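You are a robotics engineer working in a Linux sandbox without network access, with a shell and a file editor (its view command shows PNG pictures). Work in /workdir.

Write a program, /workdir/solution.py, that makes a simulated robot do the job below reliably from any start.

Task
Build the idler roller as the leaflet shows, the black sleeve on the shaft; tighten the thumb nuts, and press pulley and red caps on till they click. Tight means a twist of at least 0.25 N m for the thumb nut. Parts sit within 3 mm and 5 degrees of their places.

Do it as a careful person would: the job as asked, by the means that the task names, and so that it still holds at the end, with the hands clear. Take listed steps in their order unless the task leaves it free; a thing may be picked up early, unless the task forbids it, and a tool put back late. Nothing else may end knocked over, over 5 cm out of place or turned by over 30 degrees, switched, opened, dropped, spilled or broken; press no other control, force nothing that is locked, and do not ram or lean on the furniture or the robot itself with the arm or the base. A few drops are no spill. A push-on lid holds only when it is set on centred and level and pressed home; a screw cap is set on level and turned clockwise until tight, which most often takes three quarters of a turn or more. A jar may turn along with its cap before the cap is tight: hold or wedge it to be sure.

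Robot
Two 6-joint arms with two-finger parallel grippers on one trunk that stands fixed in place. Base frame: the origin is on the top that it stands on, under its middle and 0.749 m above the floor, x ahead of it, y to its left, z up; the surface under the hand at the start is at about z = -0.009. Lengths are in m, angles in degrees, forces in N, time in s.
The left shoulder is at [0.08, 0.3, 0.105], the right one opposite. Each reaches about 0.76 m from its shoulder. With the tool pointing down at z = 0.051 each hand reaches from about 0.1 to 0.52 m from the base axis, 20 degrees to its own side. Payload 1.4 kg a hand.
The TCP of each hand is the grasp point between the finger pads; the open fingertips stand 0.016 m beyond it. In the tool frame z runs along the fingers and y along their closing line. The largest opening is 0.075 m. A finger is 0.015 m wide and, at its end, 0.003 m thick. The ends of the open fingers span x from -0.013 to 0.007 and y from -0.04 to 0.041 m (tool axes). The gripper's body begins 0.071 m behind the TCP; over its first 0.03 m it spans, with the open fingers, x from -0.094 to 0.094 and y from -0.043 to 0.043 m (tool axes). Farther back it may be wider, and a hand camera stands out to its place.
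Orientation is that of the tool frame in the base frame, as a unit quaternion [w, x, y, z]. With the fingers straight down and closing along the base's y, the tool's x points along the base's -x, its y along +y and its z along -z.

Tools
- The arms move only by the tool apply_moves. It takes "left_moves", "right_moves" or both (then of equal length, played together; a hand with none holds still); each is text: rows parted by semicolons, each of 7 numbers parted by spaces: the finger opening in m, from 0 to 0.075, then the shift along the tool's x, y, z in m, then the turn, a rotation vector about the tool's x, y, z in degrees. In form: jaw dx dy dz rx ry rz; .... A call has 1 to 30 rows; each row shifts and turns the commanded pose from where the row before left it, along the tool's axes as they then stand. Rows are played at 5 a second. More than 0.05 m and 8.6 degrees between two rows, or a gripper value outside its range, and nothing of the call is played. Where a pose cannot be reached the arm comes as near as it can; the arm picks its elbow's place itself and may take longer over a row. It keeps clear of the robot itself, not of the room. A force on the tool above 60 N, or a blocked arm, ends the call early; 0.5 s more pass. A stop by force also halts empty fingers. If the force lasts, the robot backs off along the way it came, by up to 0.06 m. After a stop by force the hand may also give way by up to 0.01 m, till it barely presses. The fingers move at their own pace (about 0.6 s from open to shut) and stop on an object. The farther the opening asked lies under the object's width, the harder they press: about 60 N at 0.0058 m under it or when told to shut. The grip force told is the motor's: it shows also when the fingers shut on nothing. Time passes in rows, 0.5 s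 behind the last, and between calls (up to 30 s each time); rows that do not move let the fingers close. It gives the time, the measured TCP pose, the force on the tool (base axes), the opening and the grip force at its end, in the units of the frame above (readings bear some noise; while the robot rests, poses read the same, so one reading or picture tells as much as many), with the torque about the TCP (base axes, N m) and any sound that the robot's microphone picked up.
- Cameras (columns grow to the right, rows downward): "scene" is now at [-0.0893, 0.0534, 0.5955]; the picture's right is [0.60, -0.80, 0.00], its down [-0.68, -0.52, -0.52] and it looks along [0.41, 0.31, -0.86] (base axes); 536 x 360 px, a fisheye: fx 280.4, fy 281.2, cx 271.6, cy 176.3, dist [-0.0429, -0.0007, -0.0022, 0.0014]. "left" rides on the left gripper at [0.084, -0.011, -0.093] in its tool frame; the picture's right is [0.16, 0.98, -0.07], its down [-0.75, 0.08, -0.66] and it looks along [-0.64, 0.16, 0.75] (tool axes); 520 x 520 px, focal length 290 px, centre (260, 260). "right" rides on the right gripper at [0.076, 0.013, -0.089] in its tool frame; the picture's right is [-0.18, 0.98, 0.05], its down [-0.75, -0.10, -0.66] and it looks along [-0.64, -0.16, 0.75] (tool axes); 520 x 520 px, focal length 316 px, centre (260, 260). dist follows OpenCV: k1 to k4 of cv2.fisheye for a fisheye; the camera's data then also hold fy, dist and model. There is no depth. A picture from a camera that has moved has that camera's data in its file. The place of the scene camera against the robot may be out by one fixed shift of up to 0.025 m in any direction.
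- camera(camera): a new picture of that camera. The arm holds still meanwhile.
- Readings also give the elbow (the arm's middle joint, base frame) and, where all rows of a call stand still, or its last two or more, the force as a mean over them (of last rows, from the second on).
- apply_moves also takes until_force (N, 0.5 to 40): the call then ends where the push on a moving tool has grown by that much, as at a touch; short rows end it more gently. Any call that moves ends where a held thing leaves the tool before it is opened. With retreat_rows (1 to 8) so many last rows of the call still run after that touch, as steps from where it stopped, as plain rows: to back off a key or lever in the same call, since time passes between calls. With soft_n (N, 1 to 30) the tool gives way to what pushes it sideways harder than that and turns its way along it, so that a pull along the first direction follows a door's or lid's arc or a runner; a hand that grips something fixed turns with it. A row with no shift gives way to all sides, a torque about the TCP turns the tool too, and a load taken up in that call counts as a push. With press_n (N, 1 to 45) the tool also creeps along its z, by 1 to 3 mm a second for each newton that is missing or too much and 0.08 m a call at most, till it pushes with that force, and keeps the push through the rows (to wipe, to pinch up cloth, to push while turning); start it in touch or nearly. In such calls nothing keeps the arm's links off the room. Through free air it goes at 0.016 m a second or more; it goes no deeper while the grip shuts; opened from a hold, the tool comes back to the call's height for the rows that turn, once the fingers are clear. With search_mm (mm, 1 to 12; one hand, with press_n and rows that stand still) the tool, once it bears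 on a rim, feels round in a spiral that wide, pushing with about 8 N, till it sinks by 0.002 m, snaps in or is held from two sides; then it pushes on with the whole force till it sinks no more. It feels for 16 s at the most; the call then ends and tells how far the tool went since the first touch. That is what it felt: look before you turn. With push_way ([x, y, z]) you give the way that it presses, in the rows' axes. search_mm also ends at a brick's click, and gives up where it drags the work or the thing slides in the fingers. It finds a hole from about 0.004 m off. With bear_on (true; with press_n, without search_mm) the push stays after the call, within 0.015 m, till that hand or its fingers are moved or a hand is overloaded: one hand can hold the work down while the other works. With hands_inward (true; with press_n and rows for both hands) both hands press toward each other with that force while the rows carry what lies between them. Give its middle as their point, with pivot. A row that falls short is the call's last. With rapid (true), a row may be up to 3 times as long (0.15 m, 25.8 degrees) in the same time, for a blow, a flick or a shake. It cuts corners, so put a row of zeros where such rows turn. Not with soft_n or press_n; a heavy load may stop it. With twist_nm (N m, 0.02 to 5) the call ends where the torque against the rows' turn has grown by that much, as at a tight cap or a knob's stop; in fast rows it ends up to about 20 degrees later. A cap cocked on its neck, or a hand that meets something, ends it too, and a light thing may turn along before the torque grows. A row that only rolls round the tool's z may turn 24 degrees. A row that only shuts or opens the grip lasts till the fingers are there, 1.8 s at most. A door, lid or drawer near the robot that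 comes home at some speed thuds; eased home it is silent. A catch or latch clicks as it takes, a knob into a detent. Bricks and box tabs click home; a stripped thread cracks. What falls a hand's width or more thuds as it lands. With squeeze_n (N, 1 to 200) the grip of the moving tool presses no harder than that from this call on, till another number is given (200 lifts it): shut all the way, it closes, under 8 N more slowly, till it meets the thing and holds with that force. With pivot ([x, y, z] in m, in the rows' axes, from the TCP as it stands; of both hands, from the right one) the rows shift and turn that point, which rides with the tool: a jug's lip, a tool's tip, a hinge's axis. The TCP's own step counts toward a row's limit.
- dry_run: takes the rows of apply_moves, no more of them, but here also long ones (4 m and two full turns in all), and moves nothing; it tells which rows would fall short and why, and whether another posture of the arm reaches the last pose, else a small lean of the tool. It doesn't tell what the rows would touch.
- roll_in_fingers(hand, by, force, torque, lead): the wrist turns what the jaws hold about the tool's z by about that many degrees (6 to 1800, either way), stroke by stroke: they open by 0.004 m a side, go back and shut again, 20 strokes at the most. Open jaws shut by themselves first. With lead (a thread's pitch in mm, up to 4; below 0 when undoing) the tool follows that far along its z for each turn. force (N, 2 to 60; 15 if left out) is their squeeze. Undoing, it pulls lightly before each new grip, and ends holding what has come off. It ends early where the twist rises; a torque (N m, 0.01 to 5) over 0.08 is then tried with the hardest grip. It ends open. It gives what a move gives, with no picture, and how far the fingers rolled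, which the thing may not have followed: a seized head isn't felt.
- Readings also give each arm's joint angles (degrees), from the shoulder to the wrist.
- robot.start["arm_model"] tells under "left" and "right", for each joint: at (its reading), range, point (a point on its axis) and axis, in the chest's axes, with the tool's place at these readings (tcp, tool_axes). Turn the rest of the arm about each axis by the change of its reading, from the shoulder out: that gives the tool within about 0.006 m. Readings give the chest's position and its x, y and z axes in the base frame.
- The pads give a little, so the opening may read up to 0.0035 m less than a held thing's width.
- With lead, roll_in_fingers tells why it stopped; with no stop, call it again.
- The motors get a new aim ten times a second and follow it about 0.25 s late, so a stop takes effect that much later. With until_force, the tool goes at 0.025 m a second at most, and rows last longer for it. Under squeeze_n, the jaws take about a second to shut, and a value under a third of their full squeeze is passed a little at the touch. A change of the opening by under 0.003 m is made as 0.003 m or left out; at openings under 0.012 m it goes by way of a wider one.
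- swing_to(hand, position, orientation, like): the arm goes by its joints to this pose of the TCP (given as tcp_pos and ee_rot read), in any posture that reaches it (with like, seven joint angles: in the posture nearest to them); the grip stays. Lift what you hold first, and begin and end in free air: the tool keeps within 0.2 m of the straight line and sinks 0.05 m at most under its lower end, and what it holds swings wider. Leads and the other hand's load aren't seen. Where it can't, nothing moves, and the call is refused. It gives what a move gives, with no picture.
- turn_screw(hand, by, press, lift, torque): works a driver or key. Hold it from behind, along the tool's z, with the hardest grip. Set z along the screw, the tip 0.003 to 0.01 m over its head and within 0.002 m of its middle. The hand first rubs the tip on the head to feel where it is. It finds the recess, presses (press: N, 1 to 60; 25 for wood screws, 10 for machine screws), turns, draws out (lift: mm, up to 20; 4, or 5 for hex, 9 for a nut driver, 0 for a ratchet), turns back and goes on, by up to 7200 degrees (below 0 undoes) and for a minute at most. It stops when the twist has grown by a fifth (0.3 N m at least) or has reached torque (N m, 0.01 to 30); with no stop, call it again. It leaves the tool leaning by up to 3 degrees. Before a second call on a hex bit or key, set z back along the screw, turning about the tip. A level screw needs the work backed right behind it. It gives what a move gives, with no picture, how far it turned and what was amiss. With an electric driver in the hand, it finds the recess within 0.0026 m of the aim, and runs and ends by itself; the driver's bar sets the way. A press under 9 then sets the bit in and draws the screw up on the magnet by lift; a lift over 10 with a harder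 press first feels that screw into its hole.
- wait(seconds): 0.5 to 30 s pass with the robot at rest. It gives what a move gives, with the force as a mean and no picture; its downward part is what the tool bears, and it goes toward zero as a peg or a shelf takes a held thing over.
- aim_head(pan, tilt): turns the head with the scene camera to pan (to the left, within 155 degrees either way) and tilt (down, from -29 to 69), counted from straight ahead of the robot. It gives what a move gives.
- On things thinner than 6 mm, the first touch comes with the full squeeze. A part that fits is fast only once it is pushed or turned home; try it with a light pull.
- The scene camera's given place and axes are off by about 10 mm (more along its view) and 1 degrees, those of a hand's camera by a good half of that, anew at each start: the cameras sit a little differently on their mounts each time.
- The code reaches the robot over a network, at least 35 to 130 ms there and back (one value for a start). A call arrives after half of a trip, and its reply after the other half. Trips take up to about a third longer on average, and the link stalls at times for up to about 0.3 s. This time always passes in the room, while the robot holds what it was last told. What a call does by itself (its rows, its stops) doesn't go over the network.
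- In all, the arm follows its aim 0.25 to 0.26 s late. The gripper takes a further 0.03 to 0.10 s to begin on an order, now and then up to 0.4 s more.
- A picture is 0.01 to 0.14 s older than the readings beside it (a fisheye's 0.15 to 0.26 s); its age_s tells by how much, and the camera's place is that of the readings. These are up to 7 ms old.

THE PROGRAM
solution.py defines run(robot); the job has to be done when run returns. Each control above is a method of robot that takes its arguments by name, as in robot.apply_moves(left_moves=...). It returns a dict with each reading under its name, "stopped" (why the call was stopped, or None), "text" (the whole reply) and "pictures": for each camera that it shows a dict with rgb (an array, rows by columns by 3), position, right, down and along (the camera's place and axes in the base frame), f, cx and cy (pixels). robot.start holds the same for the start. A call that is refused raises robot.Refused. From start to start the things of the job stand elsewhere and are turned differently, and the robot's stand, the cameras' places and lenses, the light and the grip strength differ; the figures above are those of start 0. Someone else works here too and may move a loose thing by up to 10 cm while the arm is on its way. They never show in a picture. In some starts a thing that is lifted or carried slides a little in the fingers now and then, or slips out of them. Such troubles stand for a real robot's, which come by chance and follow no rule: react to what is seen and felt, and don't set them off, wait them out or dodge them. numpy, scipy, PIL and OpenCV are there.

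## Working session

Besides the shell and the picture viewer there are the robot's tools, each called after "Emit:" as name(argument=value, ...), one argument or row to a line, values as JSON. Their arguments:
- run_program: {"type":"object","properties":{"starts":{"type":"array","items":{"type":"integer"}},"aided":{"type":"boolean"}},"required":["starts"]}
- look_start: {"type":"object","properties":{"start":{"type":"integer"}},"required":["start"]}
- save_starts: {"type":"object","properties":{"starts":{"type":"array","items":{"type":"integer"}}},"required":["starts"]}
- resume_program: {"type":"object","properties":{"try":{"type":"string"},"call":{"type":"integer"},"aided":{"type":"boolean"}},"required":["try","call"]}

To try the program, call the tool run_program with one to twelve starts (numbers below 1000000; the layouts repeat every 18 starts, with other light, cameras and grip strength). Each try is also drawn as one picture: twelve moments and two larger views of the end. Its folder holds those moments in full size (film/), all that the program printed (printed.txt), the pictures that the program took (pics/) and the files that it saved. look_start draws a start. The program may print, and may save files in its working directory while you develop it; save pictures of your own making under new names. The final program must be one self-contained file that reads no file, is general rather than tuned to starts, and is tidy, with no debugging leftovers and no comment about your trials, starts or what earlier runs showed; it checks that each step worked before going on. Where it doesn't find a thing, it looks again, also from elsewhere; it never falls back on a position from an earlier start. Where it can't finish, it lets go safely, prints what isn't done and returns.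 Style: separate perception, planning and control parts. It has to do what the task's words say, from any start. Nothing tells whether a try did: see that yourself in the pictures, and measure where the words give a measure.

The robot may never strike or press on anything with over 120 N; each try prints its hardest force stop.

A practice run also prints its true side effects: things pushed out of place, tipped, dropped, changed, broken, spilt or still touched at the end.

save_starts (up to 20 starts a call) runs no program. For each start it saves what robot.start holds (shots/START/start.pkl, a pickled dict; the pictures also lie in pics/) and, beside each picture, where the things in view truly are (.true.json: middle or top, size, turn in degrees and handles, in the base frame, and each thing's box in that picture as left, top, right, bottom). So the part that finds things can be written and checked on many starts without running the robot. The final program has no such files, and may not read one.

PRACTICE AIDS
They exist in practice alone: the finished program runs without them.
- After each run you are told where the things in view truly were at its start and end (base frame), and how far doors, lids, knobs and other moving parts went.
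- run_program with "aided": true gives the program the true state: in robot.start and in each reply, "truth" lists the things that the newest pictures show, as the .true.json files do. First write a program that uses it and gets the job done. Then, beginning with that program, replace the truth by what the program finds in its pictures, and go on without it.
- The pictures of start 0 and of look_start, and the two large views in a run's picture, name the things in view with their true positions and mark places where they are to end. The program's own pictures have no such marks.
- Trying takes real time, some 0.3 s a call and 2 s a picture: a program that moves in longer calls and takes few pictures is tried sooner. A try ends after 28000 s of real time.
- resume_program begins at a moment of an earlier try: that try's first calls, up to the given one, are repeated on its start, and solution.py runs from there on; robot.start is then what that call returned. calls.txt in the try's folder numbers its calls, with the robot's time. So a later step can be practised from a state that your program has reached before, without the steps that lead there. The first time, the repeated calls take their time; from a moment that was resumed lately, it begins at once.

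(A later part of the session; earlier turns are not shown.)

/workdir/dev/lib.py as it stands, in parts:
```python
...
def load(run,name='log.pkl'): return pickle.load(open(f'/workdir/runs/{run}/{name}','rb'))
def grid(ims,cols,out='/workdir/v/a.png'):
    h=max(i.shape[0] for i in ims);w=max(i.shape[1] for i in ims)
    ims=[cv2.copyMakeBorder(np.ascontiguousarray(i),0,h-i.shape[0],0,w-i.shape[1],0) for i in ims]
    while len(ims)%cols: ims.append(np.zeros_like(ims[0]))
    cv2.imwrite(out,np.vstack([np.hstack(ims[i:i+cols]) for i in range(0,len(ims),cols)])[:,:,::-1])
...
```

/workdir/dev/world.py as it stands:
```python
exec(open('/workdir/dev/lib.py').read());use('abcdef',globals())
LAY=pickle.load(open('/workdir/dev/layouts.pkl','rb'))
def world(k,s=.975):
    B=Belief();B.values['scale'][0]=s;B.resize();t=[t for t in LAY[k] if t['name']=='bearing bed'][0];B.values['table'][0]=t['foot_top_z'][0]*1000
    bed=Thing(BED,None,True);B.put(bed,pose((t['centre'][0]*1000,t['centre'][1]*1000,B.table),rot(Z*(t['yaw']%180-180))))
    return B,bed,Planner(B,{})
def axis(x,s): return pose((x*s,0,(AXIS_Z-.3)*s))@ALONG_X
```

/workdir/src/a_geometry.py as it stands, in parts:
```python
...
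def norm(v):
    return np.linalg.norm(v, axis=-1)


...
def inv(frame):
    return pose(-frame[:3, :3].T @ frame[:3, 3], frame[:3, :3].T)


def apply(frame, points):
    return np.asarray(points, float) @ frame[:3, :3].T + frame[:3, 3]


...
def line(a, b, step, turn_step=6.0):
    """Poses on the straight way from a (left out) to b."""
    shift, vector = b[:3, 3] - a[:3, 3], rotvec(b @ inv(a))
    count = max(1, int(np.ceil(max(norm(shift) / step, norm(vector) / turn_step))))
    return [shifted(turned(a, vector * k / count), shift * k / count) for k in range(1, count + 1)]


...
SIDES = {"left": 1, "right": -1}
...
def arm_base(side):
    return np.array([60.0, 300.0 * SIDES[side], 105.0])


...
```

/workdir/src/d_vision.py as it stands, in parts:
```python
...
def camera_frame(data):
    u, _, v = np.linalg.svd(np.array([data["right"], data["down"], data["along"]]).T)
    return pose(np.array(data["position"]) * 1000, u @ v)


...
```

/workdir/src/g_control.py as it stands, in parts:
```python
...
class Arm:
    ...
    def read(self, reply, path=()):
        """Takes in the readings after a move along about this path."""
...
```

```bash
cd /workdir && grep -n "^def \|^class \|^    def \|^[A-Z_]* =" src/b_solids.py src/d_vision.py && sed -n '/^def spread/,/^class Picture/p' src/d_vision.py | head -70 && sed -n '/^def detect/,/^def [a-ce-z]/p' src/d_vision.py | head -90
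```

```text
src/b_solids.py:5:ALONG_X = pose(matrix=np.array([Y, Z, X]).T)
src/b_solids.py:8:def arc(centre, radius, start, end, count=16):
src/b_solids.py:13:def rectangle(a0, a1, b0, b1):
src/b_solids.py:17:def polygon_sides(polygon):
src/b_solids.py:26:class Outline:
src/b_solids.py:31:    def __init__(self, polygon):
src/b_solids.py:41:    def __call__(self, a, b):
src/b_solids.py:48:class Solid:
src/b_solids.py:51:    def __init__(self, edges, frame, spacing):
src/b_solids.py:64:class Prism(Solid):
src/b_solids.py:65:    def __init__(self, polygon, z0, z1, frame=np.eye(4), spacing=2.0):
src/b_solids.py:73:    def distance(self, points):
src/b_solids.py:78:class Box(Solid):
src/b_solids.py:81:    def __init__(self, *bounds):
src/b_solids.py:84:    def distance(self, points):
src/b_solids.py:89:class Lathe(Solid):
src/b_solids.py:92:    def __init__(self, profile, frame=np.eye(4), half=False, facets=40, spacing=1.5):
src/b_solids.py:111:    def distance(self, points):
src/b_solids.py:117:class Mouth(Solid):
src/b_solids.py:120:    def __init__(self, radius, frame):
src/b_solids.py:124:    def distance(self, points):
src/b_solids.py:128:class Finger(Solid):
src/b_solids.py:131:    def __init__(self, rails):
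src/b_solids.py:144:    def distance(self, points):
src/b_solids.py:153:class Shape:
src/b_solids.py:156:    def __init__(self, solids, scale=1.0):
src/b_solids.py:168:    def distance(self, points):
src/b_solids.py:171:    def hides(self, eye, points, depth=0.25):
src/b_solids.py:188:    def contour(self, eye):
src/b_solids.py:196:    def _coarse_contour(self, direction):
src/b_solids.py:201:    def coarse_contour(self, eye):
src/d_vision.py:6:COLOURS = {
src/d_vision.py:16:def camera_frame(data):
src/d_vision.py:21:class Picture:
src/d_vision.py:24:    def __init__(self, rgb, focal, centre, camera, white=(1, 1, 1), blockers=()):
src/d_vision.py:33:    def eye(self):
src/d_vision.py:36:    def project(self, points):
src/d_vision.py:40:    def on_level(self, pixels, height):
src/d_vision.py:46:    def frames(self, points, margin=4):
src/d_vision.py:50:    def shows(self, points, blockers=()):
src/d_vision.py:57:    def sample(self, image, points):
src/d_vision.py:61:    def colour(self, name):
src/d_vision.py:69:    def directions(self, shrink):
src/d_vision.py:79:    def agreement(self, pixels, normals, shrink):
src/d_vision.py:85:    def edges_across(self, pixels, normals, reach):
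src/d_vision.py:99:    def contour(self, shape, frame, blockers=()):
src/d_vision.py:105:    def trace(self, shape, index, frame):
src/d_vision.py:112:    def sensitivity(self, points, normals):
src/d_vision.py:119:def shrunk(image, shrink):
src/d_vision.py:123:def doubled(normals):
src/d_vision.py:128:def spread(shift, tilt, axes=np.eye(3)):
src/d_vision.py:135:def difference(a, b):
src/d_vision.py:139:def moved(frame, change):
src/d_vision.py:143:def lever(frame, about):
src/d_vision.py:151:class Fit:
src/d_vision.py:158:def match_edges(offsets, strengths, width):
src/d_vision.py:166:def refine(picture, shape, start, prior, covariance, blockers=(), widths=(3, 2, 1.3, 0.9, 0.7)):
src/d_vision.py:194:def slide(picture, kind, frame, reach, shrink, index=None):
src/d_vision.py:204:    def windows(layer, pixels):
src/d_vision.py:219:def track(picture, kind, prior, covariance, reach, blockers=()):
src/d_vision.py:236:def surroundings(picture, shape, frame, distance=4.0):
src/d_vision.py:249:def looks_like(picture, kind, frame, blockers=()):
src/d_vision.py:256:def stands_out(picture, kind, frame):
src/d_vision.py:273:def detect(picture, kind, floor, rests, where=lambda point: True, blockers=(), height_doubt=5):
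src/d_vision.py:277:    def shrink_at(point):
src/d_vision.py:280:    def best_of(rest, yaws, point, shrink, cells):
src/d_vision.py:287:    def worth_trying(pixel, point, shrink):
src/d_vision.py:336:def overlap(kind, frame, other, other_frame, slack=3.0):
src/d_vision.py:342:def find_tray(pictures, parts, table):
src/d_vision.py:346:    def best_rim(yaw):
src/d_vision.py:369:def fit_mount(side, shots):
src/d_vision.py:377:    def fitted(start, widths):
src/d_vision.py:401:def head_picture(data):
src/d_vision.py:421:def find_leaflet(picture, bed):
def spread(shift, tilt, axes=np.eye(3)):
    """Covariance of a pose from its deviations along and about the given axes."""
    sigmas = np.r_[np.broadcast_to(shift, 3), np.broadcast_to(tilt, 3)]
    both = np.kron(np.eye(2), axes[:3, :3])
    return both @ np.diag(sigmas**2.0) @ both.T


def difference(a, b):
    return np.r_[a[:3, 3] - b[:3, 3], rotvec(a @ inv(b))]


def moved(frame, change):
    return shifted(turned(frame, change[3:]), change[:3])


def lever(frame, about):
    """How a pose changes with another one to which it is fixed."""
    result = np.eye(6)
    result[:3, 3:] = np.radians(np.cross(np.eye(3), frame[:3, 3] - about[:3, 3])).T
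    return result


@dataclass
class Fit:
    pose: np.ndarray
    covariance: np.ndarray
    support: float = 0.0    # share of the visible contour that lies on edges
    shown: float = 0.0      # share of the contour that is visible


def match_edges(offsets, strengths, width):
    """Each point's mean offset to the edges near it, and how sure that is."""
    weights = (strengths**2 / (strengths**2 + 16) * np.sqrt(np.minimum(strengths, 40) / 10)
               * np.exp(-0.5 * (offsets / width)**2))
    total = weights.sum(1)
    return (weights * offsets).sum(1) / (total + 1e-9), total / (total + 0.08)


def refine(picture, shape, start, prior, covariance, blockers=(), widths=(3, 2, 1.3, 0.9, 0.7)):
    """The pose near start at which the shape's contour lies on the picture's edges."""
    frame, stiffness = start, np.linalg.inv(covariance)
    for stage, width in enumerate(widths):
        if stage % 2 == 0:
            index, shown = picture.contour(shape, frame, blockers)
        if len(index) < 10:
            return Fit(prior, covariance)
        _, origins, across = picture.trace(shape, index, frame)
        offsets, strengths = picture.edges_across(origins, across, np.ceil(2.5 * width + 1))
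        for _ in range(4):
            points, pixels, normals = picture.trace(shape, index, frame)
            gone = np.sum((pixels - origins) * across, 1)
            misses, sure = match_edges(offsets - gone[:, None], strengths, width)
            slopes = picture.sensitivity(points, normals)
            slopes = np.c_[slopes, np.radians(np.cross(points - frame[:3, 3], slopes))]
            if shape.round:
                slopes[:, 3:] -= np.outer(slopes[:, 3:] @ frame[:3, 2], frame[:3, 2])
            weighted = slopes.T * sure * shape.weights[index] / (2 * width)**2
            information = weighted @ slopes + stiffness
            frame = moved(frame, np.linalg.solve(
                information, weighted @ misses + stiffness @ difference(prior, frame)))
    seen = unit(cv2.remap(picture.directions(1), np.float32(pixels[None]), None, cv2.INTER_LINEAR)[0])
    parallel = np.sum(seen * doubled(normals), 1) > 0.6
    support = np.average(sure * parallel, weights=shape.weights[index] + 1e-9)
    return Fit(frame, np.linalg.inv(information), support, shown)


def slide(picture, kind, frame, reach, shrink, index=None):
    """Best match within reach (shrunk pixels) of the pose: its score and its shift in pixels."""
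    key = (shrink, kind.colour, reach)
    if key not in picture.cache:
def detect(picture, kind, floor, rests, where=lambda point: True, blockers=(), height_doubt=5):
    """All things of a kind that lie on the floor height in one of the rests, best first."""
    shape, reach = kind.shape, 14

    def shrink_at(point):
        return max(1, round(2 * shape.radius * picture.focal / norm(point - picture.eye) / 60))

    def best_of(rest, yaws, point, shrink, cells):
        frames = [kind.lying(rest, yaw, np.r_[point[:2], floor]) for yaw in yaws]
        results = [slide(picture, kind, frame, cells, shrink) for frame in frames]
        best = int(np.argmax([score for score, _ in results]))
        score, shift = results[best]
        return score, yaws[best], picture.on_level(picture.project(point) + shift, point[2])

    def worth_trying(pixel, point, shrink):
        size = reach + 0.5 * shape.radius * picture.focal / norm(point - picture.eye) / shrink
        (x0, y0), (x1, y1) = np.maximum(pixel / shrink + [[-size], [size]], 0).astype(int)
        edges = norm(picture.directions(shrink)[y0:y1, x0:x1]) > 0.4
        colour = picture.colour(kind.colour)[y0 * shrink:y1 * shrink, x0 * shrink:x1 * shrink]
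        return edges.sum() > 25 and colour.sum() > (shape.radius * picture.focal / norm(point - picture.eye))**2 / 8

    found = []
    for rest in rests:
        height = apply(kind.lying(rest, 0, Z * floor), shape.middle)[2]
        step = 10 if shape.radius > 40 else 20
        upright = kind.round and abs(rot(rest)[2, 2]) > 0.9
        yaws = [0] if upright else range(0, 360 if kind in (SHAFT, NUT, RED_CAP) or rest[1] else 180, step)
        leads, row = [], 10
        while row < picture.size[1]:
            shrink = shrink_at(picture.on_level([picture.centre[0], row], height))
            pixels = np.array([(x, row) for x in range(10, picture.size[0], 2 * reach * shrink - 3)])
            points = picture.on_level(pixels, height)
            leads += [best_of(rest, yaws, point, shrink, reach)
                      for pixel, point, shown in zip(pixels, points, picture.shows(points))
                      if shown and where(point) and worth_trying(pixel, point, shrink)]
            row += 2 * reach * shrink - 3
        tried = []
        for score, yaw, point in sorted(leads, key=lambda lead: -lead[0]):
            if score < 0.5 or len(tried) > kind.count + 3:
                break
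            if any(norm(point - other) < 12 for other in tried):
                continue
            tried.append(point)
            for share in (1, 0.5, 0.25):
                near = [yaw + step * share * k + flip for k in (0, -1, 1)
                        for flip in ((0, 180) if kind is SHAFT else (0,))]
                shrink = max(1, round(shrink_at(point) * max(share, 0.5)))
                _, yaw, point = best_of(rest, near[:1] if upright else near, point, shrink, 7)
            start = kind.lying(rest, yaw, np.r_[point[:2], floor])
            doubt = spread((15, 15, height_doubt), (2, 2, 15))
            if kind is SHELL and start[2, 1] < -0.5:
                doubt = doubt + spread(0, (0, 0, 15), start)
            fit = refine(picture, shape, start, start, doubt, blockers, (4, 3, 2, 1.3, 0.9, 0.7))
            if (fit.support > kind.support and fit.shown > 0.75 and stands_out(picture, kind, fit.pose)
                    and looks_like(picture, kind, fit.pose, blockers)):
                found.append(fit)
    kept = []
    for fit in sorted(found, key=lambda fit: -fit.support):
        if not any(overlap(kind, fit.pose, kind, other.pose) for other in kept):
            kept.append(fit)
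    return kept


def overlap(kind, frame, other, other_frame, slack=3.0):
```

View /workdir/start0/pics/000_scene.png

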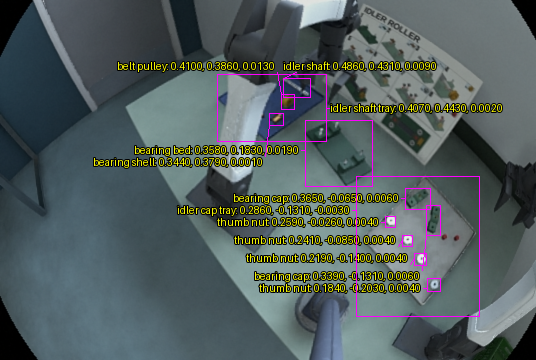

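```bash
cd /workdir && cat dev/x1.py dev/lib.py && ls v | head -50 && python - <<'E'
exec(open('/workdir/dev/world.py').read())
np.set_printoptions(precision=0,suppress=True,linewidth=200)
for k in range(18):
    d={}
    for t in LAY[k]: d.setdefault(t['name'],[]).append((np.array(t['centre'][:2])*1000,t['yaw']))
    print(k,' '.join('%s:%s/%d'%(n[:12],v[0][0].astype(int),v[0][1]) for n,v in d.items() if 'tray' in n or 'bed' in n or 'sleeve' in n or 'pulley' in n))
E
```

```text
def seat(x,s,up): return pose(np.array([x*PEDESTAL_X,0,AXIS_Z])*s,np.array([-Y,-Z,X] if up else [Y,Z,X]).T)
def fetch(b,side,thing,goal,squeeze=200):
    arm=b.arms[side];c,i,fr=b.planner.carry(side,thing,thing.pose,goal);log('plan',thing.kind.name,c,i)
    b.take(arm,thing,inv(thing.pose)@fr@thing.kind.grasps[i],thing.kind.widths[i],squeeze);log('width',arm.width,thing.kind.widths[i])
    b.lift(arm);b.see(arm,thing);log('grip',difference(arm.held[thing].pose,inv(thing.kind.grasps[i])),arm.force);return arm
def tr(b,thing):
    t=truth_of(thing);u=truth_of(b.bed)
    log('TRUTH',thing.kind.name,t and ((rot(Z*-u['yaw'])@(np.array(t['centre'])-[*u['centre'][:2],u['foot_top_z'][0]])*1000).round(1) if u else t['centre'],t['yaw'],t['tilt']),'bed',u and (u['centre'],u['yaw']),'belief',apply(inv(b.bed.pose),thing.middle))
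def put(b,arm,thing,place,up,tol):
    place=inv(b.bed.pose)@b.bring(arm,thing,b.bed.pose@place,Z*(up+15));b.see(arm,b.bed,thing)
    arm.glide(b.bed.pose@shifted(place,Z*(up+2))@inv(arm.held[thing].pose))
    log('align',b.align(arm,thing,b.bed,shifted(place,Z*up),tol));tr(b,thing);return place
def main(b):
    b.prepare();state(b);log([((b.bed.pose@p)[:3,3],bearing((b.bed.pose@p)[:,0]),s) for p,s in b.trays]);checkpoint(b,'prepared');s=b.belief.scale
    for x,thing in zip((1,-1),[t for t in b.belief.all(SHELL) if t.pose[2,1]<0]):
        arm=fetch(b,'left',thing,b.bed.pose@seat(x,s,True))
        place=put(b,arm,thing,seat(x,s,True),12,(1.5,1.5,.6,2,2,2))
        arm.glide(b.bed.pose@shifted(place,Z*-.5)@inv(arm.held[thing].pose),5);b.look(arm,b.bed,thing);tr(b,thing)
        b.release(arm);b.lift(arm,35);b.look(arm,b.bed,thing);tr(b,thing);log(difference(inv(b.bed.pose)@thing.pose,place));thing.built=True
    checkpoint(b,'shells')
TOP=Hands
import glob,pickle,time,sys
def src(*names):
    return ''.join(open(glob.glob(f'/workdir/src/{n}_*.py')[0]).read() for n in names)
def use(names,g):
    for n in names:
        f=glob.glob(f'/workdir/src/{n}_*.py')[0];exec(compile(open(f).read(),f,'exec'),g)
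import numpy as np,cv2
np.set_printoptions(precision=2,suppress=True,linewidth=200)
def load(run,name='log.pkl'): return pickle.load(open(f'/workdir/runs/{run}/{name}','rb'))
def grid(ims,cols,out='/workdir/v/a.png'):
    h=max(i.shape[0] for i in ims);w=max(i.shape[1] for i in ims)
    ims=[cv2.copyMakeBorder(np.ascontiguousarray(i),0,h-i.shape[0],0,w-i.shape[1],0) for i in ims]
    while len(ims)%cols: ims.append(np.zeros_like(ims[0]))
    cv2.imwrite(out,np.vstack([np.hstack(ims[i:i+cols]) for i in range(0,len(ims),cols)])[:,:,::-1])
def overlay(pic,items,size=260,text='',flip=True,gamma=.7,pad=1.25,full=False):
    """items: (shape,pose[,blockers])"""
    U=[]
    for it in items:
        i,_=pic.contour(*it);U.append(pic.trace(it[0],i,it[1])[1])
    u=U[0] if len(U) and len(U[0]) and not full else np.array([[0,0],pic.size]);c=(u.min(0)+u.max(0))/2;r=(u.max(0)-u.min(0)).max()/2*(1 if full else pad)+(0 if full else 4);s=size/2/r*(-1 if flip else 1)
    im=cv2.warpAffine(pic.rgb,np.array([[s,0,size/2-c[0]*s],[0,s,size/2-c[1]*s]]),(size,size),flags=cv2.INTER_CUBIC)
    im=(255*(im/255.)**gamma).astype(np.uint8)
    for u,col in zip(U,[(0,255,0),(255,0,255),(255,255,0),(0,255,255),(255,0,0)]*9):
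        for p in ((u-c)*s+size/2): cv2.circle(im,tuple(np.round(p).astype(int).tolist()),0 if abs(s)<2.5 else 1,col,-1)
    cv2.putText(im,text,(3,13),0,.42,(255,255,255),3);cv2.putText(im,text,(3,13),0,.42,(200,0,0))
    return im
def plot(series,w=500,h=300,title='',xl=None,yl=None,line=False):
    im=np.full((h,w,3),255,np.uint8);X=np.concatenate([np.asarray(s[0],float) for s in series]);Y=np.concatenate([np.asarray(s[1],float) for s in series])
    xl=xl or (X.min()-1e-9,X.max()+1e-9);yl=yl or (Y.min()-1e-9,Y.max()+1e-9)
    px=lambda x,y:(int(40+(x-xl[0])/(xl[1]-xl[0])*(w-50)),int(np.clip(h-20-(y-yl[0])/(yl[1]-yl[0])*(h-40),0,h-1)))
    for t in np.linspace(0,1,7):
        x=xl[0]+t*(xl[1]-xl[0]);y=yl[0]+t*(yl[1]-yl[0])
        cv2.line(im,px(x,yl[0]),px(x,yl[1]),(220,)*3);cv2.line(im,px(xl[0],y),px(xl[1],y),(220,)*3)
        cv2.putText(im,'%.3g'%x,(px(x,0)[0]-12,h-5),0,.35,0);cv2.putText(im,'%.3g'%y,(0,px(0,y)[1]+3),0,.35,0)
    for s,c in zip(series,[(255,0,0),(0,0,255),(0,160,0),(200,0,200),(0,0,0),(255,150,0),(0,200,200)]*5):
        P=[px(x,y) for x,y in zip(*s)]
        for p in P: cv2.circle(im,p,2,c,-1)
        if line: cv2.polylines(im,[np.array(P)],False,c)
    cv2.putText(im,title,(50,14),0,.5,0);return im
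a.png
b.png
sheet0.png
sheet1.png
0 bearing bed:[358 183]/-113 roller sleev:[429 487]/-10 belt pulley:[410 386]/-10 idler shaft :[407 443]/-100 idler cap tr:[ 286 -131]/-105
1 bearing bed:[316 326]/106 roller sleev:[210 623]/18 belt pulley:[243 517]/18 idler cap tr:[330 -65]/-76
2 bearing bed:[ 360 -157]/-102 roller sleev:[305 199]/19 belt pulley:[338 102]/19
3 bearing bed:[276  97]/-83 roller sleev:[312 421]/177 belt pulley:[304 319]/-3 idler cap tr:[ 324 -246]/-81 idler shaft :[295 375]/-93
4 bearing bed:[328  81]/-95 roller sleev:[375 405]/-178 belt pulley:[376 292]/2 idler shaft :[360 353]/-88
5 bearing bed:[328 126]/-94 roller sleev:[336 453]/-10 belt pulley:[316 350]/-10 idler shaft :[314 408]/-100 idler cap tr:[ 394 -157]/-67
6 bearing bed:[365  18]/-117 roller sleev:[469 412]/-21 belt pulley:[430 317]/-21 idler shaft :[439 374]/-111
7 bearing bed:[337 106]/-99 roller sleev:[379 507]/-22 belt pulley:[339 412]/-22
8 bearing bed:[300  84]/-90 roller sleev:[322 443]/-175 belt pulley:[329 336]/5 idler cap tr:[ 338 -268]/-106 idler shaft :[311 393]/-85
9 bearing bed:[380 138]/-119 roller sleev:[603 411]/-34 belt pulley:[545 326]/-33 idler shaft :[565 379]/-123 idler cap tr:[232 -75]/-128
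10 bearing bed:[302 182]/-90 roller sleev:[297 487]/178 belt pulley:[291 385]/-2
11 bearing bed:[ 368 -191]/105 roller sleev:[331 173]/3 belt pulley:[336  68]/3
12 bearing bed:[ 243 -221]/-107 roller sleev:[274 113]/4 belt pulley:[280  11]/4 idler shaft :[264  66]/-86 idler cap tr:[ 230 -522]/-99
13 bearing bed:[306  54]/-99 roller sleev:[397 359]/-13 belt pulley:[372 256]/-13
14 bearing bed:[ 314 -187]/-90 roller sleev:[313 186]/3 belt pulley:[317  74]/3
15 bearing bed:[326 137]/-97 roller sleev:[360 468]/-7 belt pulley:[346 357]/-7 idler cap tr:[ 387 -212]/-81 idler shaft :[340 419]/-97
16 bearing bed:[384 113]/-148 roller sleev:[633 347]/-43 belt pulley:[558 269]/-43 idler shaft :[589 321]/-133 idler cap tr:[ 185 -119]/-129
17 bearing bed:[347 160]/-108 roller sleev:[531 529]/164 belt pulley:[498 421]/-16 idler cap tr:[173 -86]/-123
```

```bash
cd /workdir && cat > dev/topview.py <<'E'
exec(open('/workdir/dev/world.py').read())
ims=[]
for k in range(18):
    st=pickle.load(open(f'shots/{k}/start.pkl','rb'));d=st['pictures']['scene'];B,bed,P=world(k)
    xs=np.arange(800,-150,-4.);ys=np.arange(750,-750,-4.);G=np.stack([*np.meshgrid(xs,ys,indexing='ij'),np.full((len(xs),len(ys)),B.table)],-1)
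    C=apply(inv(camera_frame(d)),G);r=norm(C[...,:2]);th=np.arctan2(r,C[...,2]);td=th*(1+sum(c*th**(2*i+2) for i,c in enumerate(d['dist'])))
    u=C[...,0]/r*td*d['f']+d['cx'];v=C[...,1]/r*td*d['fy']+d['cy']
    im=cv2.remap(d['rgb'],np.float32(u),np.float32(v),1);im=(255*(im/255.)**.6).astype(np.uint8)
    px=lambda p:(int((750-p[1])/4),int((800-p[0])/4))
    for s in SIDES: cv2.circle(im,px(arm_base(s)),460//4,(255,255,0),1);cv2.circle(im,px(arm_base(s)),3,(255,0,0),-1)
    cv2.line(im,px((150,750)),px((150,-750)),(255,0,255));cv2.putText(im,str(k),(5,20),0,.7,(255,0,0),2);ims.append(im)
grid(ims,4)
E
python dev/topview.py
```

```text
(no output)
```

View /workdir/v/a.png

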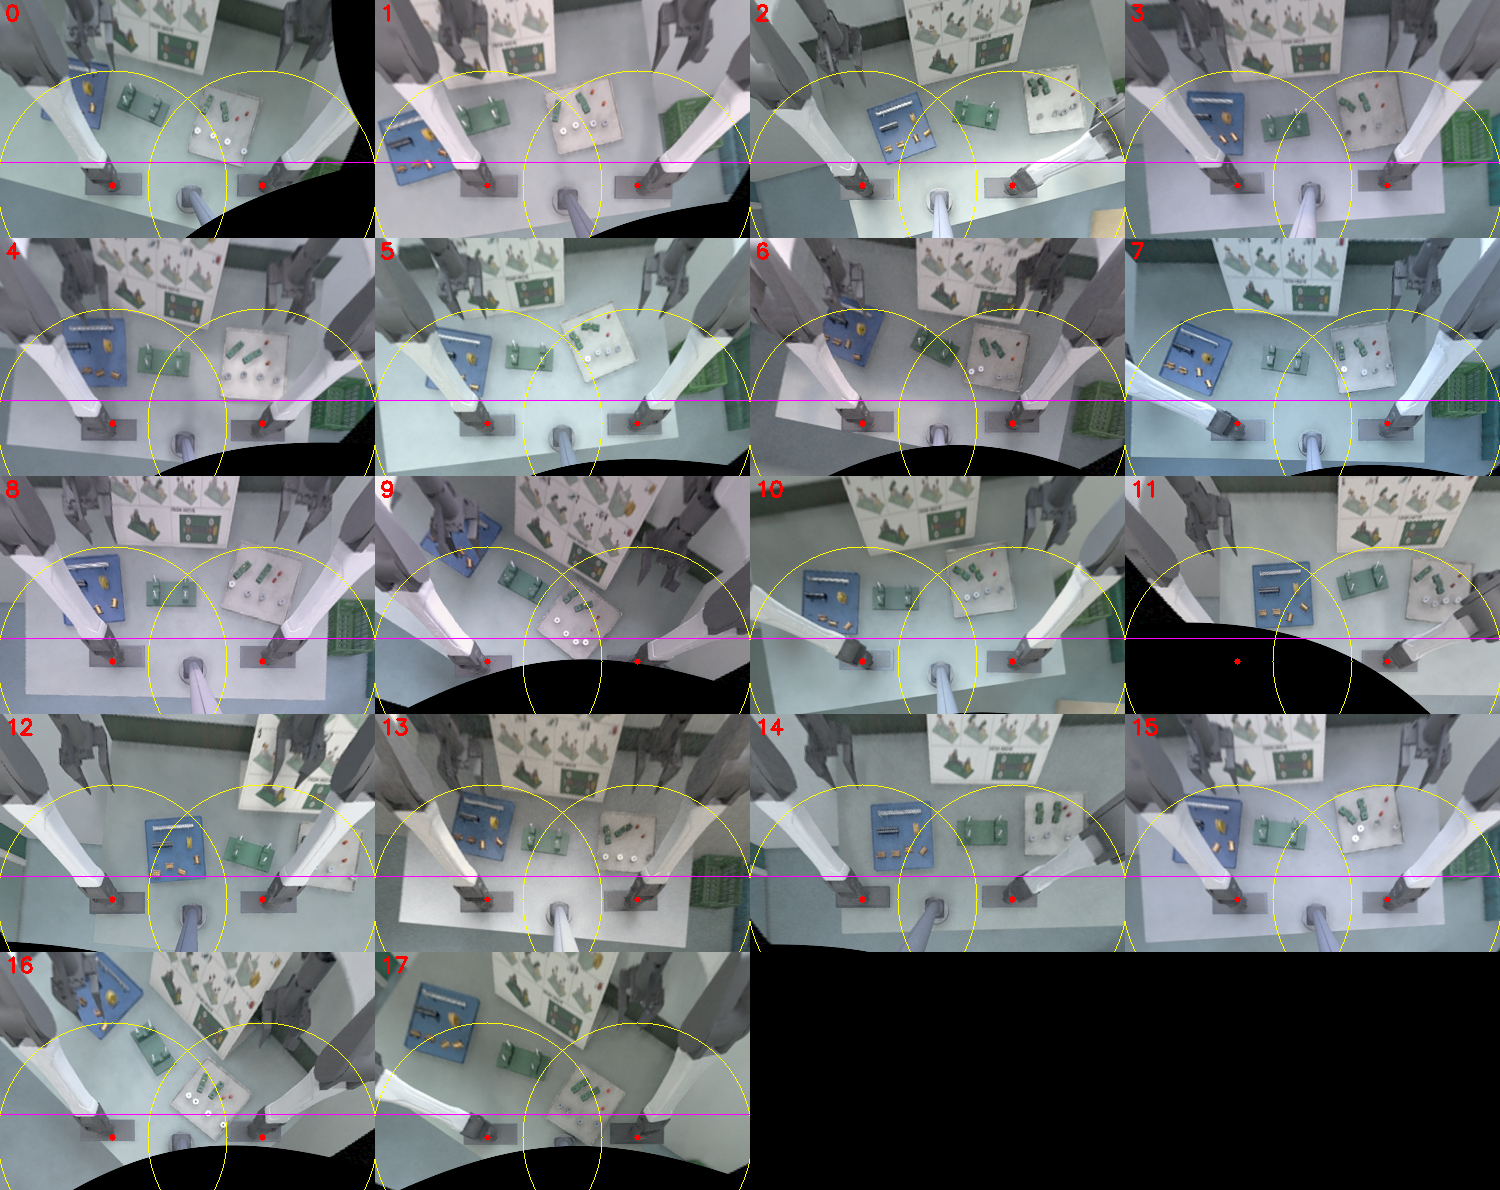

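```bash
cd /workdir && sed -n 18,43p dev/x9.py; cat runs/*/log.txt | grep ">>" | sed 's/.*>> //; s/[0-9.]\+/N/g' | cut -c1-230 | sort | uniq -c | sort -rn | head -20; sed -n '/^class Shape/,/def hides/p' src/b_solids.py; sed -n '/^def overlap/,/^def fit_mount/p' src/d_vision.py; sed -n '/^def track/,/^def detect/p' src/d_vision.py
```

```text
        w=way*SIDES[arm.side];T=inv(t.pose)@b.planner.pushing(arm.side,apply(t.pose,Z*z*s)-4*w+Z*(2 if op else 0),w,op,[])
        b.travel(arm,shifted(t.pose@T,-w*15+Z*5),op,alone=False);b.look(arm,b.bed,t)
        arm.glide(t.pose@T);b.look(arm,b.bed,t)
        ft=pose(apply(t.pose@T,[1,0,TIP]),b.bed.pose[:3,:3]);c=inv(t.pose@T)@ft
        arm.settle(shifted(ft,w*1),(1.5,1.2,1.2,2,2,2),c);return ft,c
    ft,c=approach(L,shaft,-SHAFT_HALF,0)
    log(b.align(R,pulley,b.bed,place,(.6,.6,1.5,2,2,8),pose(Z*8*s)));tr(b,pulley);checkpoint(b,'aligned')
    for d in (7,13,19): L.settle(shifted(ft,way*d),(1,2,2,4,4,4),c,tries=3);R.read(DV.last);rel(b,R,pulley,place)
    show()
    def aim(a,F): return base[a]+push_torques(a.side,base[a]+B.values[a.side,'offsets'],pt[a],F)*(1/STIFFNESS+SAG)
    base={a:a.motors for a in (L,R)};pt={L:apply(L.tool,[1,0,TIP]),R:pulley.middle}
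    for y,z in ((3,0),(3,-3),(0,-4),(-3,-3),(-3,0)):
        if (inv(b.bed.pose)@R.tool@R.held[pulley].pose)[0,3]<90: break
        r=both(b,{L:aim(L,way*4),R:aim(R,-way*4+side*y+Z*z)});rel(b,R,pulley,place)
        if (inv(b.bed.pose)@R.tool@R.held[pulley].pose)[0,3]<88: break
    both(b,{a:a.motors for a in (L,R)});b.release(R,10);b.lift(R,40);show();checkpoint(b,'released')
    for t,x in ((shaft,5.5),(pulley,85)): B.tie(t,b.bed,b.bed.pose@axis(x,s),spread((.1,.1,2),.05,b.bed.pose@axis(0,s)))
    approach(R,pulley,PULLEY_HALF,20);checkpoint(b,'ready')
    base={a:B.joints(a.side,shifted(a.tool,-way*7*(a is R))) for a in (L,R)};pt={a:apply(a.tool,[1,0,TIP]) for a in (L,R)}
    for F in (4,10,16,22,28,34,40):
        r=both(b,{a:aim(a,way*F*SIDES[a.side]-Z*.18*F) for a in (L,R)},rest=3)
        log(F,'L',L.force,'R',R.force);show()
        if 'snap' in r['text'] or r['stopped']: break
    both(b,{a:aim(a,0*way) for a in (L,R)},rows=10)
    for a in (R,L): a.glide(shifted(a.tool,-way*SIDES[a.side]*15))
    show();shells(b);checkpoint(b,'pressed')
     26 apply_moves {} None right joints allow a turn about the tool's z of: [N, -N]
     25 apply_moves {} None left joints allow a turn about the tool's z of: [N, -N]
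      3 roll_in_fingers {'hand': 'right', 'by': N, 'lead': N, 'torque': N} fingers rolled: N | strokes: N | stopped: the arm has no room for the strokes
      2 apply_moves {} stopped in row N (right hand): the held thing left the tool; the commanded pose is now the measured one stopped in row N (right hand): the held thing left the tool; the commanded pose is now the measured one
      2 apply_moves {} heard: snap
      2 apply_moves {'twist_nm': N} stopped in row N (right hand): the torque grew by the amount asked; the commanded pose is now the measured one
      1 apply_moves {} the right forearm leant on something, up to N N | hardest press of base, trunk or arm so far: N N | stops so far: N | stopped in row N (right hand): the arm was blocked (forearm on something outside); the commanded 
      1 apply_moves {} None right hand out of reach, approached as far as the arm can: row N (row N: the arm would meet the other arm; short by N m and N degrees) | right joints allow a turn about the tool's z of: [N, -N]
class Shape:
    """A union of solids, scaled."""

    def __init__(self, solids, scale=1.0):
        self.solids, self.scale = solids, scale
        self.points, self.lengths, self.tangents, self.first, self.second = (
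            np.concatenate([getattr(solid, name) for solid in solids])
            for name in ("points", "lengths", "tangents", "first", "second"))
        self.points = self.points * scale
        self.weights = np.minimum(self.lengths / 1.5, 1.0)
        self.round = len(solids) == 1 and isinstance(solids[0], Lathe) and not solids[0].half
        self.sharp = np.sum(self.first * self.second, 1) < 0.6
        self.low, self.high = self.points.min(0), self.points.max(0)
        self.middle, self.radius = (self.low + self.high) / 2, norm(self.high - self.low) / 2

    def distance(self, points):
        return np.min([solid.distance(points / self.scale) for solid in self.solids], 0) * self.scale

    def hides(self, eye, points, depth=0.25):
def overlap(kind, frame, other, other_frame, slack=3.0):
    """Whether two things would take up the same room."""
    core = apply(inv(other_frame) @ frame, kind.core)
    return np.mean(other.shape.distance(core) < slack) > 0.3


def find_tray(pictures, parts, table):
    """The pose and size of the tray round these points, by the straight edges of its rim."""
    middle = np.r_[parts[:, :2].mean(0), table]

    def best_rim(yaw):
        normal, along = heading(yaw), heading(yaw + 90)
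        offsets = ((parts - middle) @ normal).max() + np.arange(8, 170, 1.5)
        starts = middle + offsets[:, None, None] * normal + np.arange(-100, 101, 10)[:, None] * along
        total, count = 0, 20
        for picture in pictures:
            inside = ((picture.eye - middle) @ normal < offsets)[:, None, None]
            for points in (starts + Z * TRAY_RIM - normal * np.where(inside, 0, 3),
                           starts + inside * (Z * TRAY_FLOOR - 3 * normal)):
                pixels = picture.project(points)
                normals = unit(picture.project(points + along) - pixels)[..., ::-1] * [1, -1]
                total = total + picture.agreement(pixels, normals, 2) * points.shape[1]
                count = count + picture.frames(points).sum(1)
        scores = total / count
        return scores.max(), offsets[scores.argmax()]

    scores, offsets = np.array([best_rim(yaw) for yaw in range(360)]).T.reshape(2, 4, 90)
    yaw = scores.sum(0).argmax()
    ahead, left, behind, right = offsets[:, yaw]
    frame = pose(middle, rot(Z * yaw)) @ pose(((ahead - behind) / 2, (left - right) / 2, 0))
    return frame, (ahead + behind, left + right)


def fit_mount(side, shots):
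def track(picture, kind, prior, covariance, reach, blockers=()):
    """Finds a thing again within about reach (mm) of where it is believed to be."""
    index, _ = picture.contour(kind.shape, prior, blockers)
    if len(index) < 10:
        return Fit(prior, covariance)
    size = apply(inv(picture.camera) @ prior, kind.shape.points[index].mean(0))[2] / picture.focal
    shrink = 1 if reach < 16 * size else 2
    _, shift = slide(picture, kind, prior, int(reach / size / shrink) + 1, shrink,
                     index[::len(index) // 250 + 1])
    start = shifted(prior, picture.camera[:3, :2] @ shift * size)
    return refine(picture, kind.shape, start, prior, covariance, blockers)


# ======================================================================================
# Perception: finding things in a picture
# ======================================================================================

def surroundings(picture, shape, frame, distance=4.0):
    """Pixels on a ring a little outside the shape's outline."""
    hull = cv2.convexHull(np.float32(picture.project(apply(frame, shape.points[::3]))))[:, 0]
    ring = np.vstack([hull, hull[:1]])
    along = np.r_[0, np.cumsum(norm(np.diff(ring, axis=0)))]
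    at = np.linspace(0, along[-1], 48, endpoint=False)
    ring = np.c_[np.interp(at, along, ring[:, 0]), np.interp(at, along, ring[:, 1])]
    normals = np.array([normal for _, _, normal, _ in polygon_sides(ring)])
    ring += normals * max(3.0, distance * picture.focal / norm(frame[:3, 3] - picture.eye))
    x, y = np.clip(np.round(ring), 0, picture.size - 1).astype(int).T
    return y, x


def looks_like(picture, kind, frame, blockers=()):
    """Whether the inside of the outline has the colour of that kind of part."""
    core = apply(frame, kind.core)
    core = core[picture.shows(core, blockers)]
    return len(core) < 3 or picture.sample(picture.colour(kind.colour), core).mean() > 0.4


def stands_out(picture, kind, frame):
    """Whether the outline parts a thing from its surroundings, unlike a patch of something else."""
    ring, light = surroundings(picture, kind.shape, frame), picture.features[..., 0]
    if kind.colour != "grey":
        return picture.colour(kind.colour)[ring].mean() < 0.35
    if kind is NUT:
        face = frame @ pose(Z * NUT.shape.high[2] * (frame[2, 2] > 0))
        hole, rim = (np.median(picture.sample(light, apply(face, [heading(a) * radius for a in range(0, 360, 30)])))
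                     for radius in (2, 5.3))
        return abs(frame[2, 2]) < 0.7 or hole < 0.85 * max(rim, 0.7 * np.median(light[ring]))
    inside = picture.sample(picture.features, apply(frame, kind.core))
    outside = np.median(picture.features[ring], 0)
    if kind is SLEEVE and np.percentile(inside[:, 0], 25) > 0.6 * np.percentile(light, 90):
        return False
    return np.median(norm((inside - outside) * [1, 2, 2])) > 0.25 * outside[0]


def detect(picture, kind, floor, rests, where=lambda point: True, blockers=(), height_doubt=5):
```

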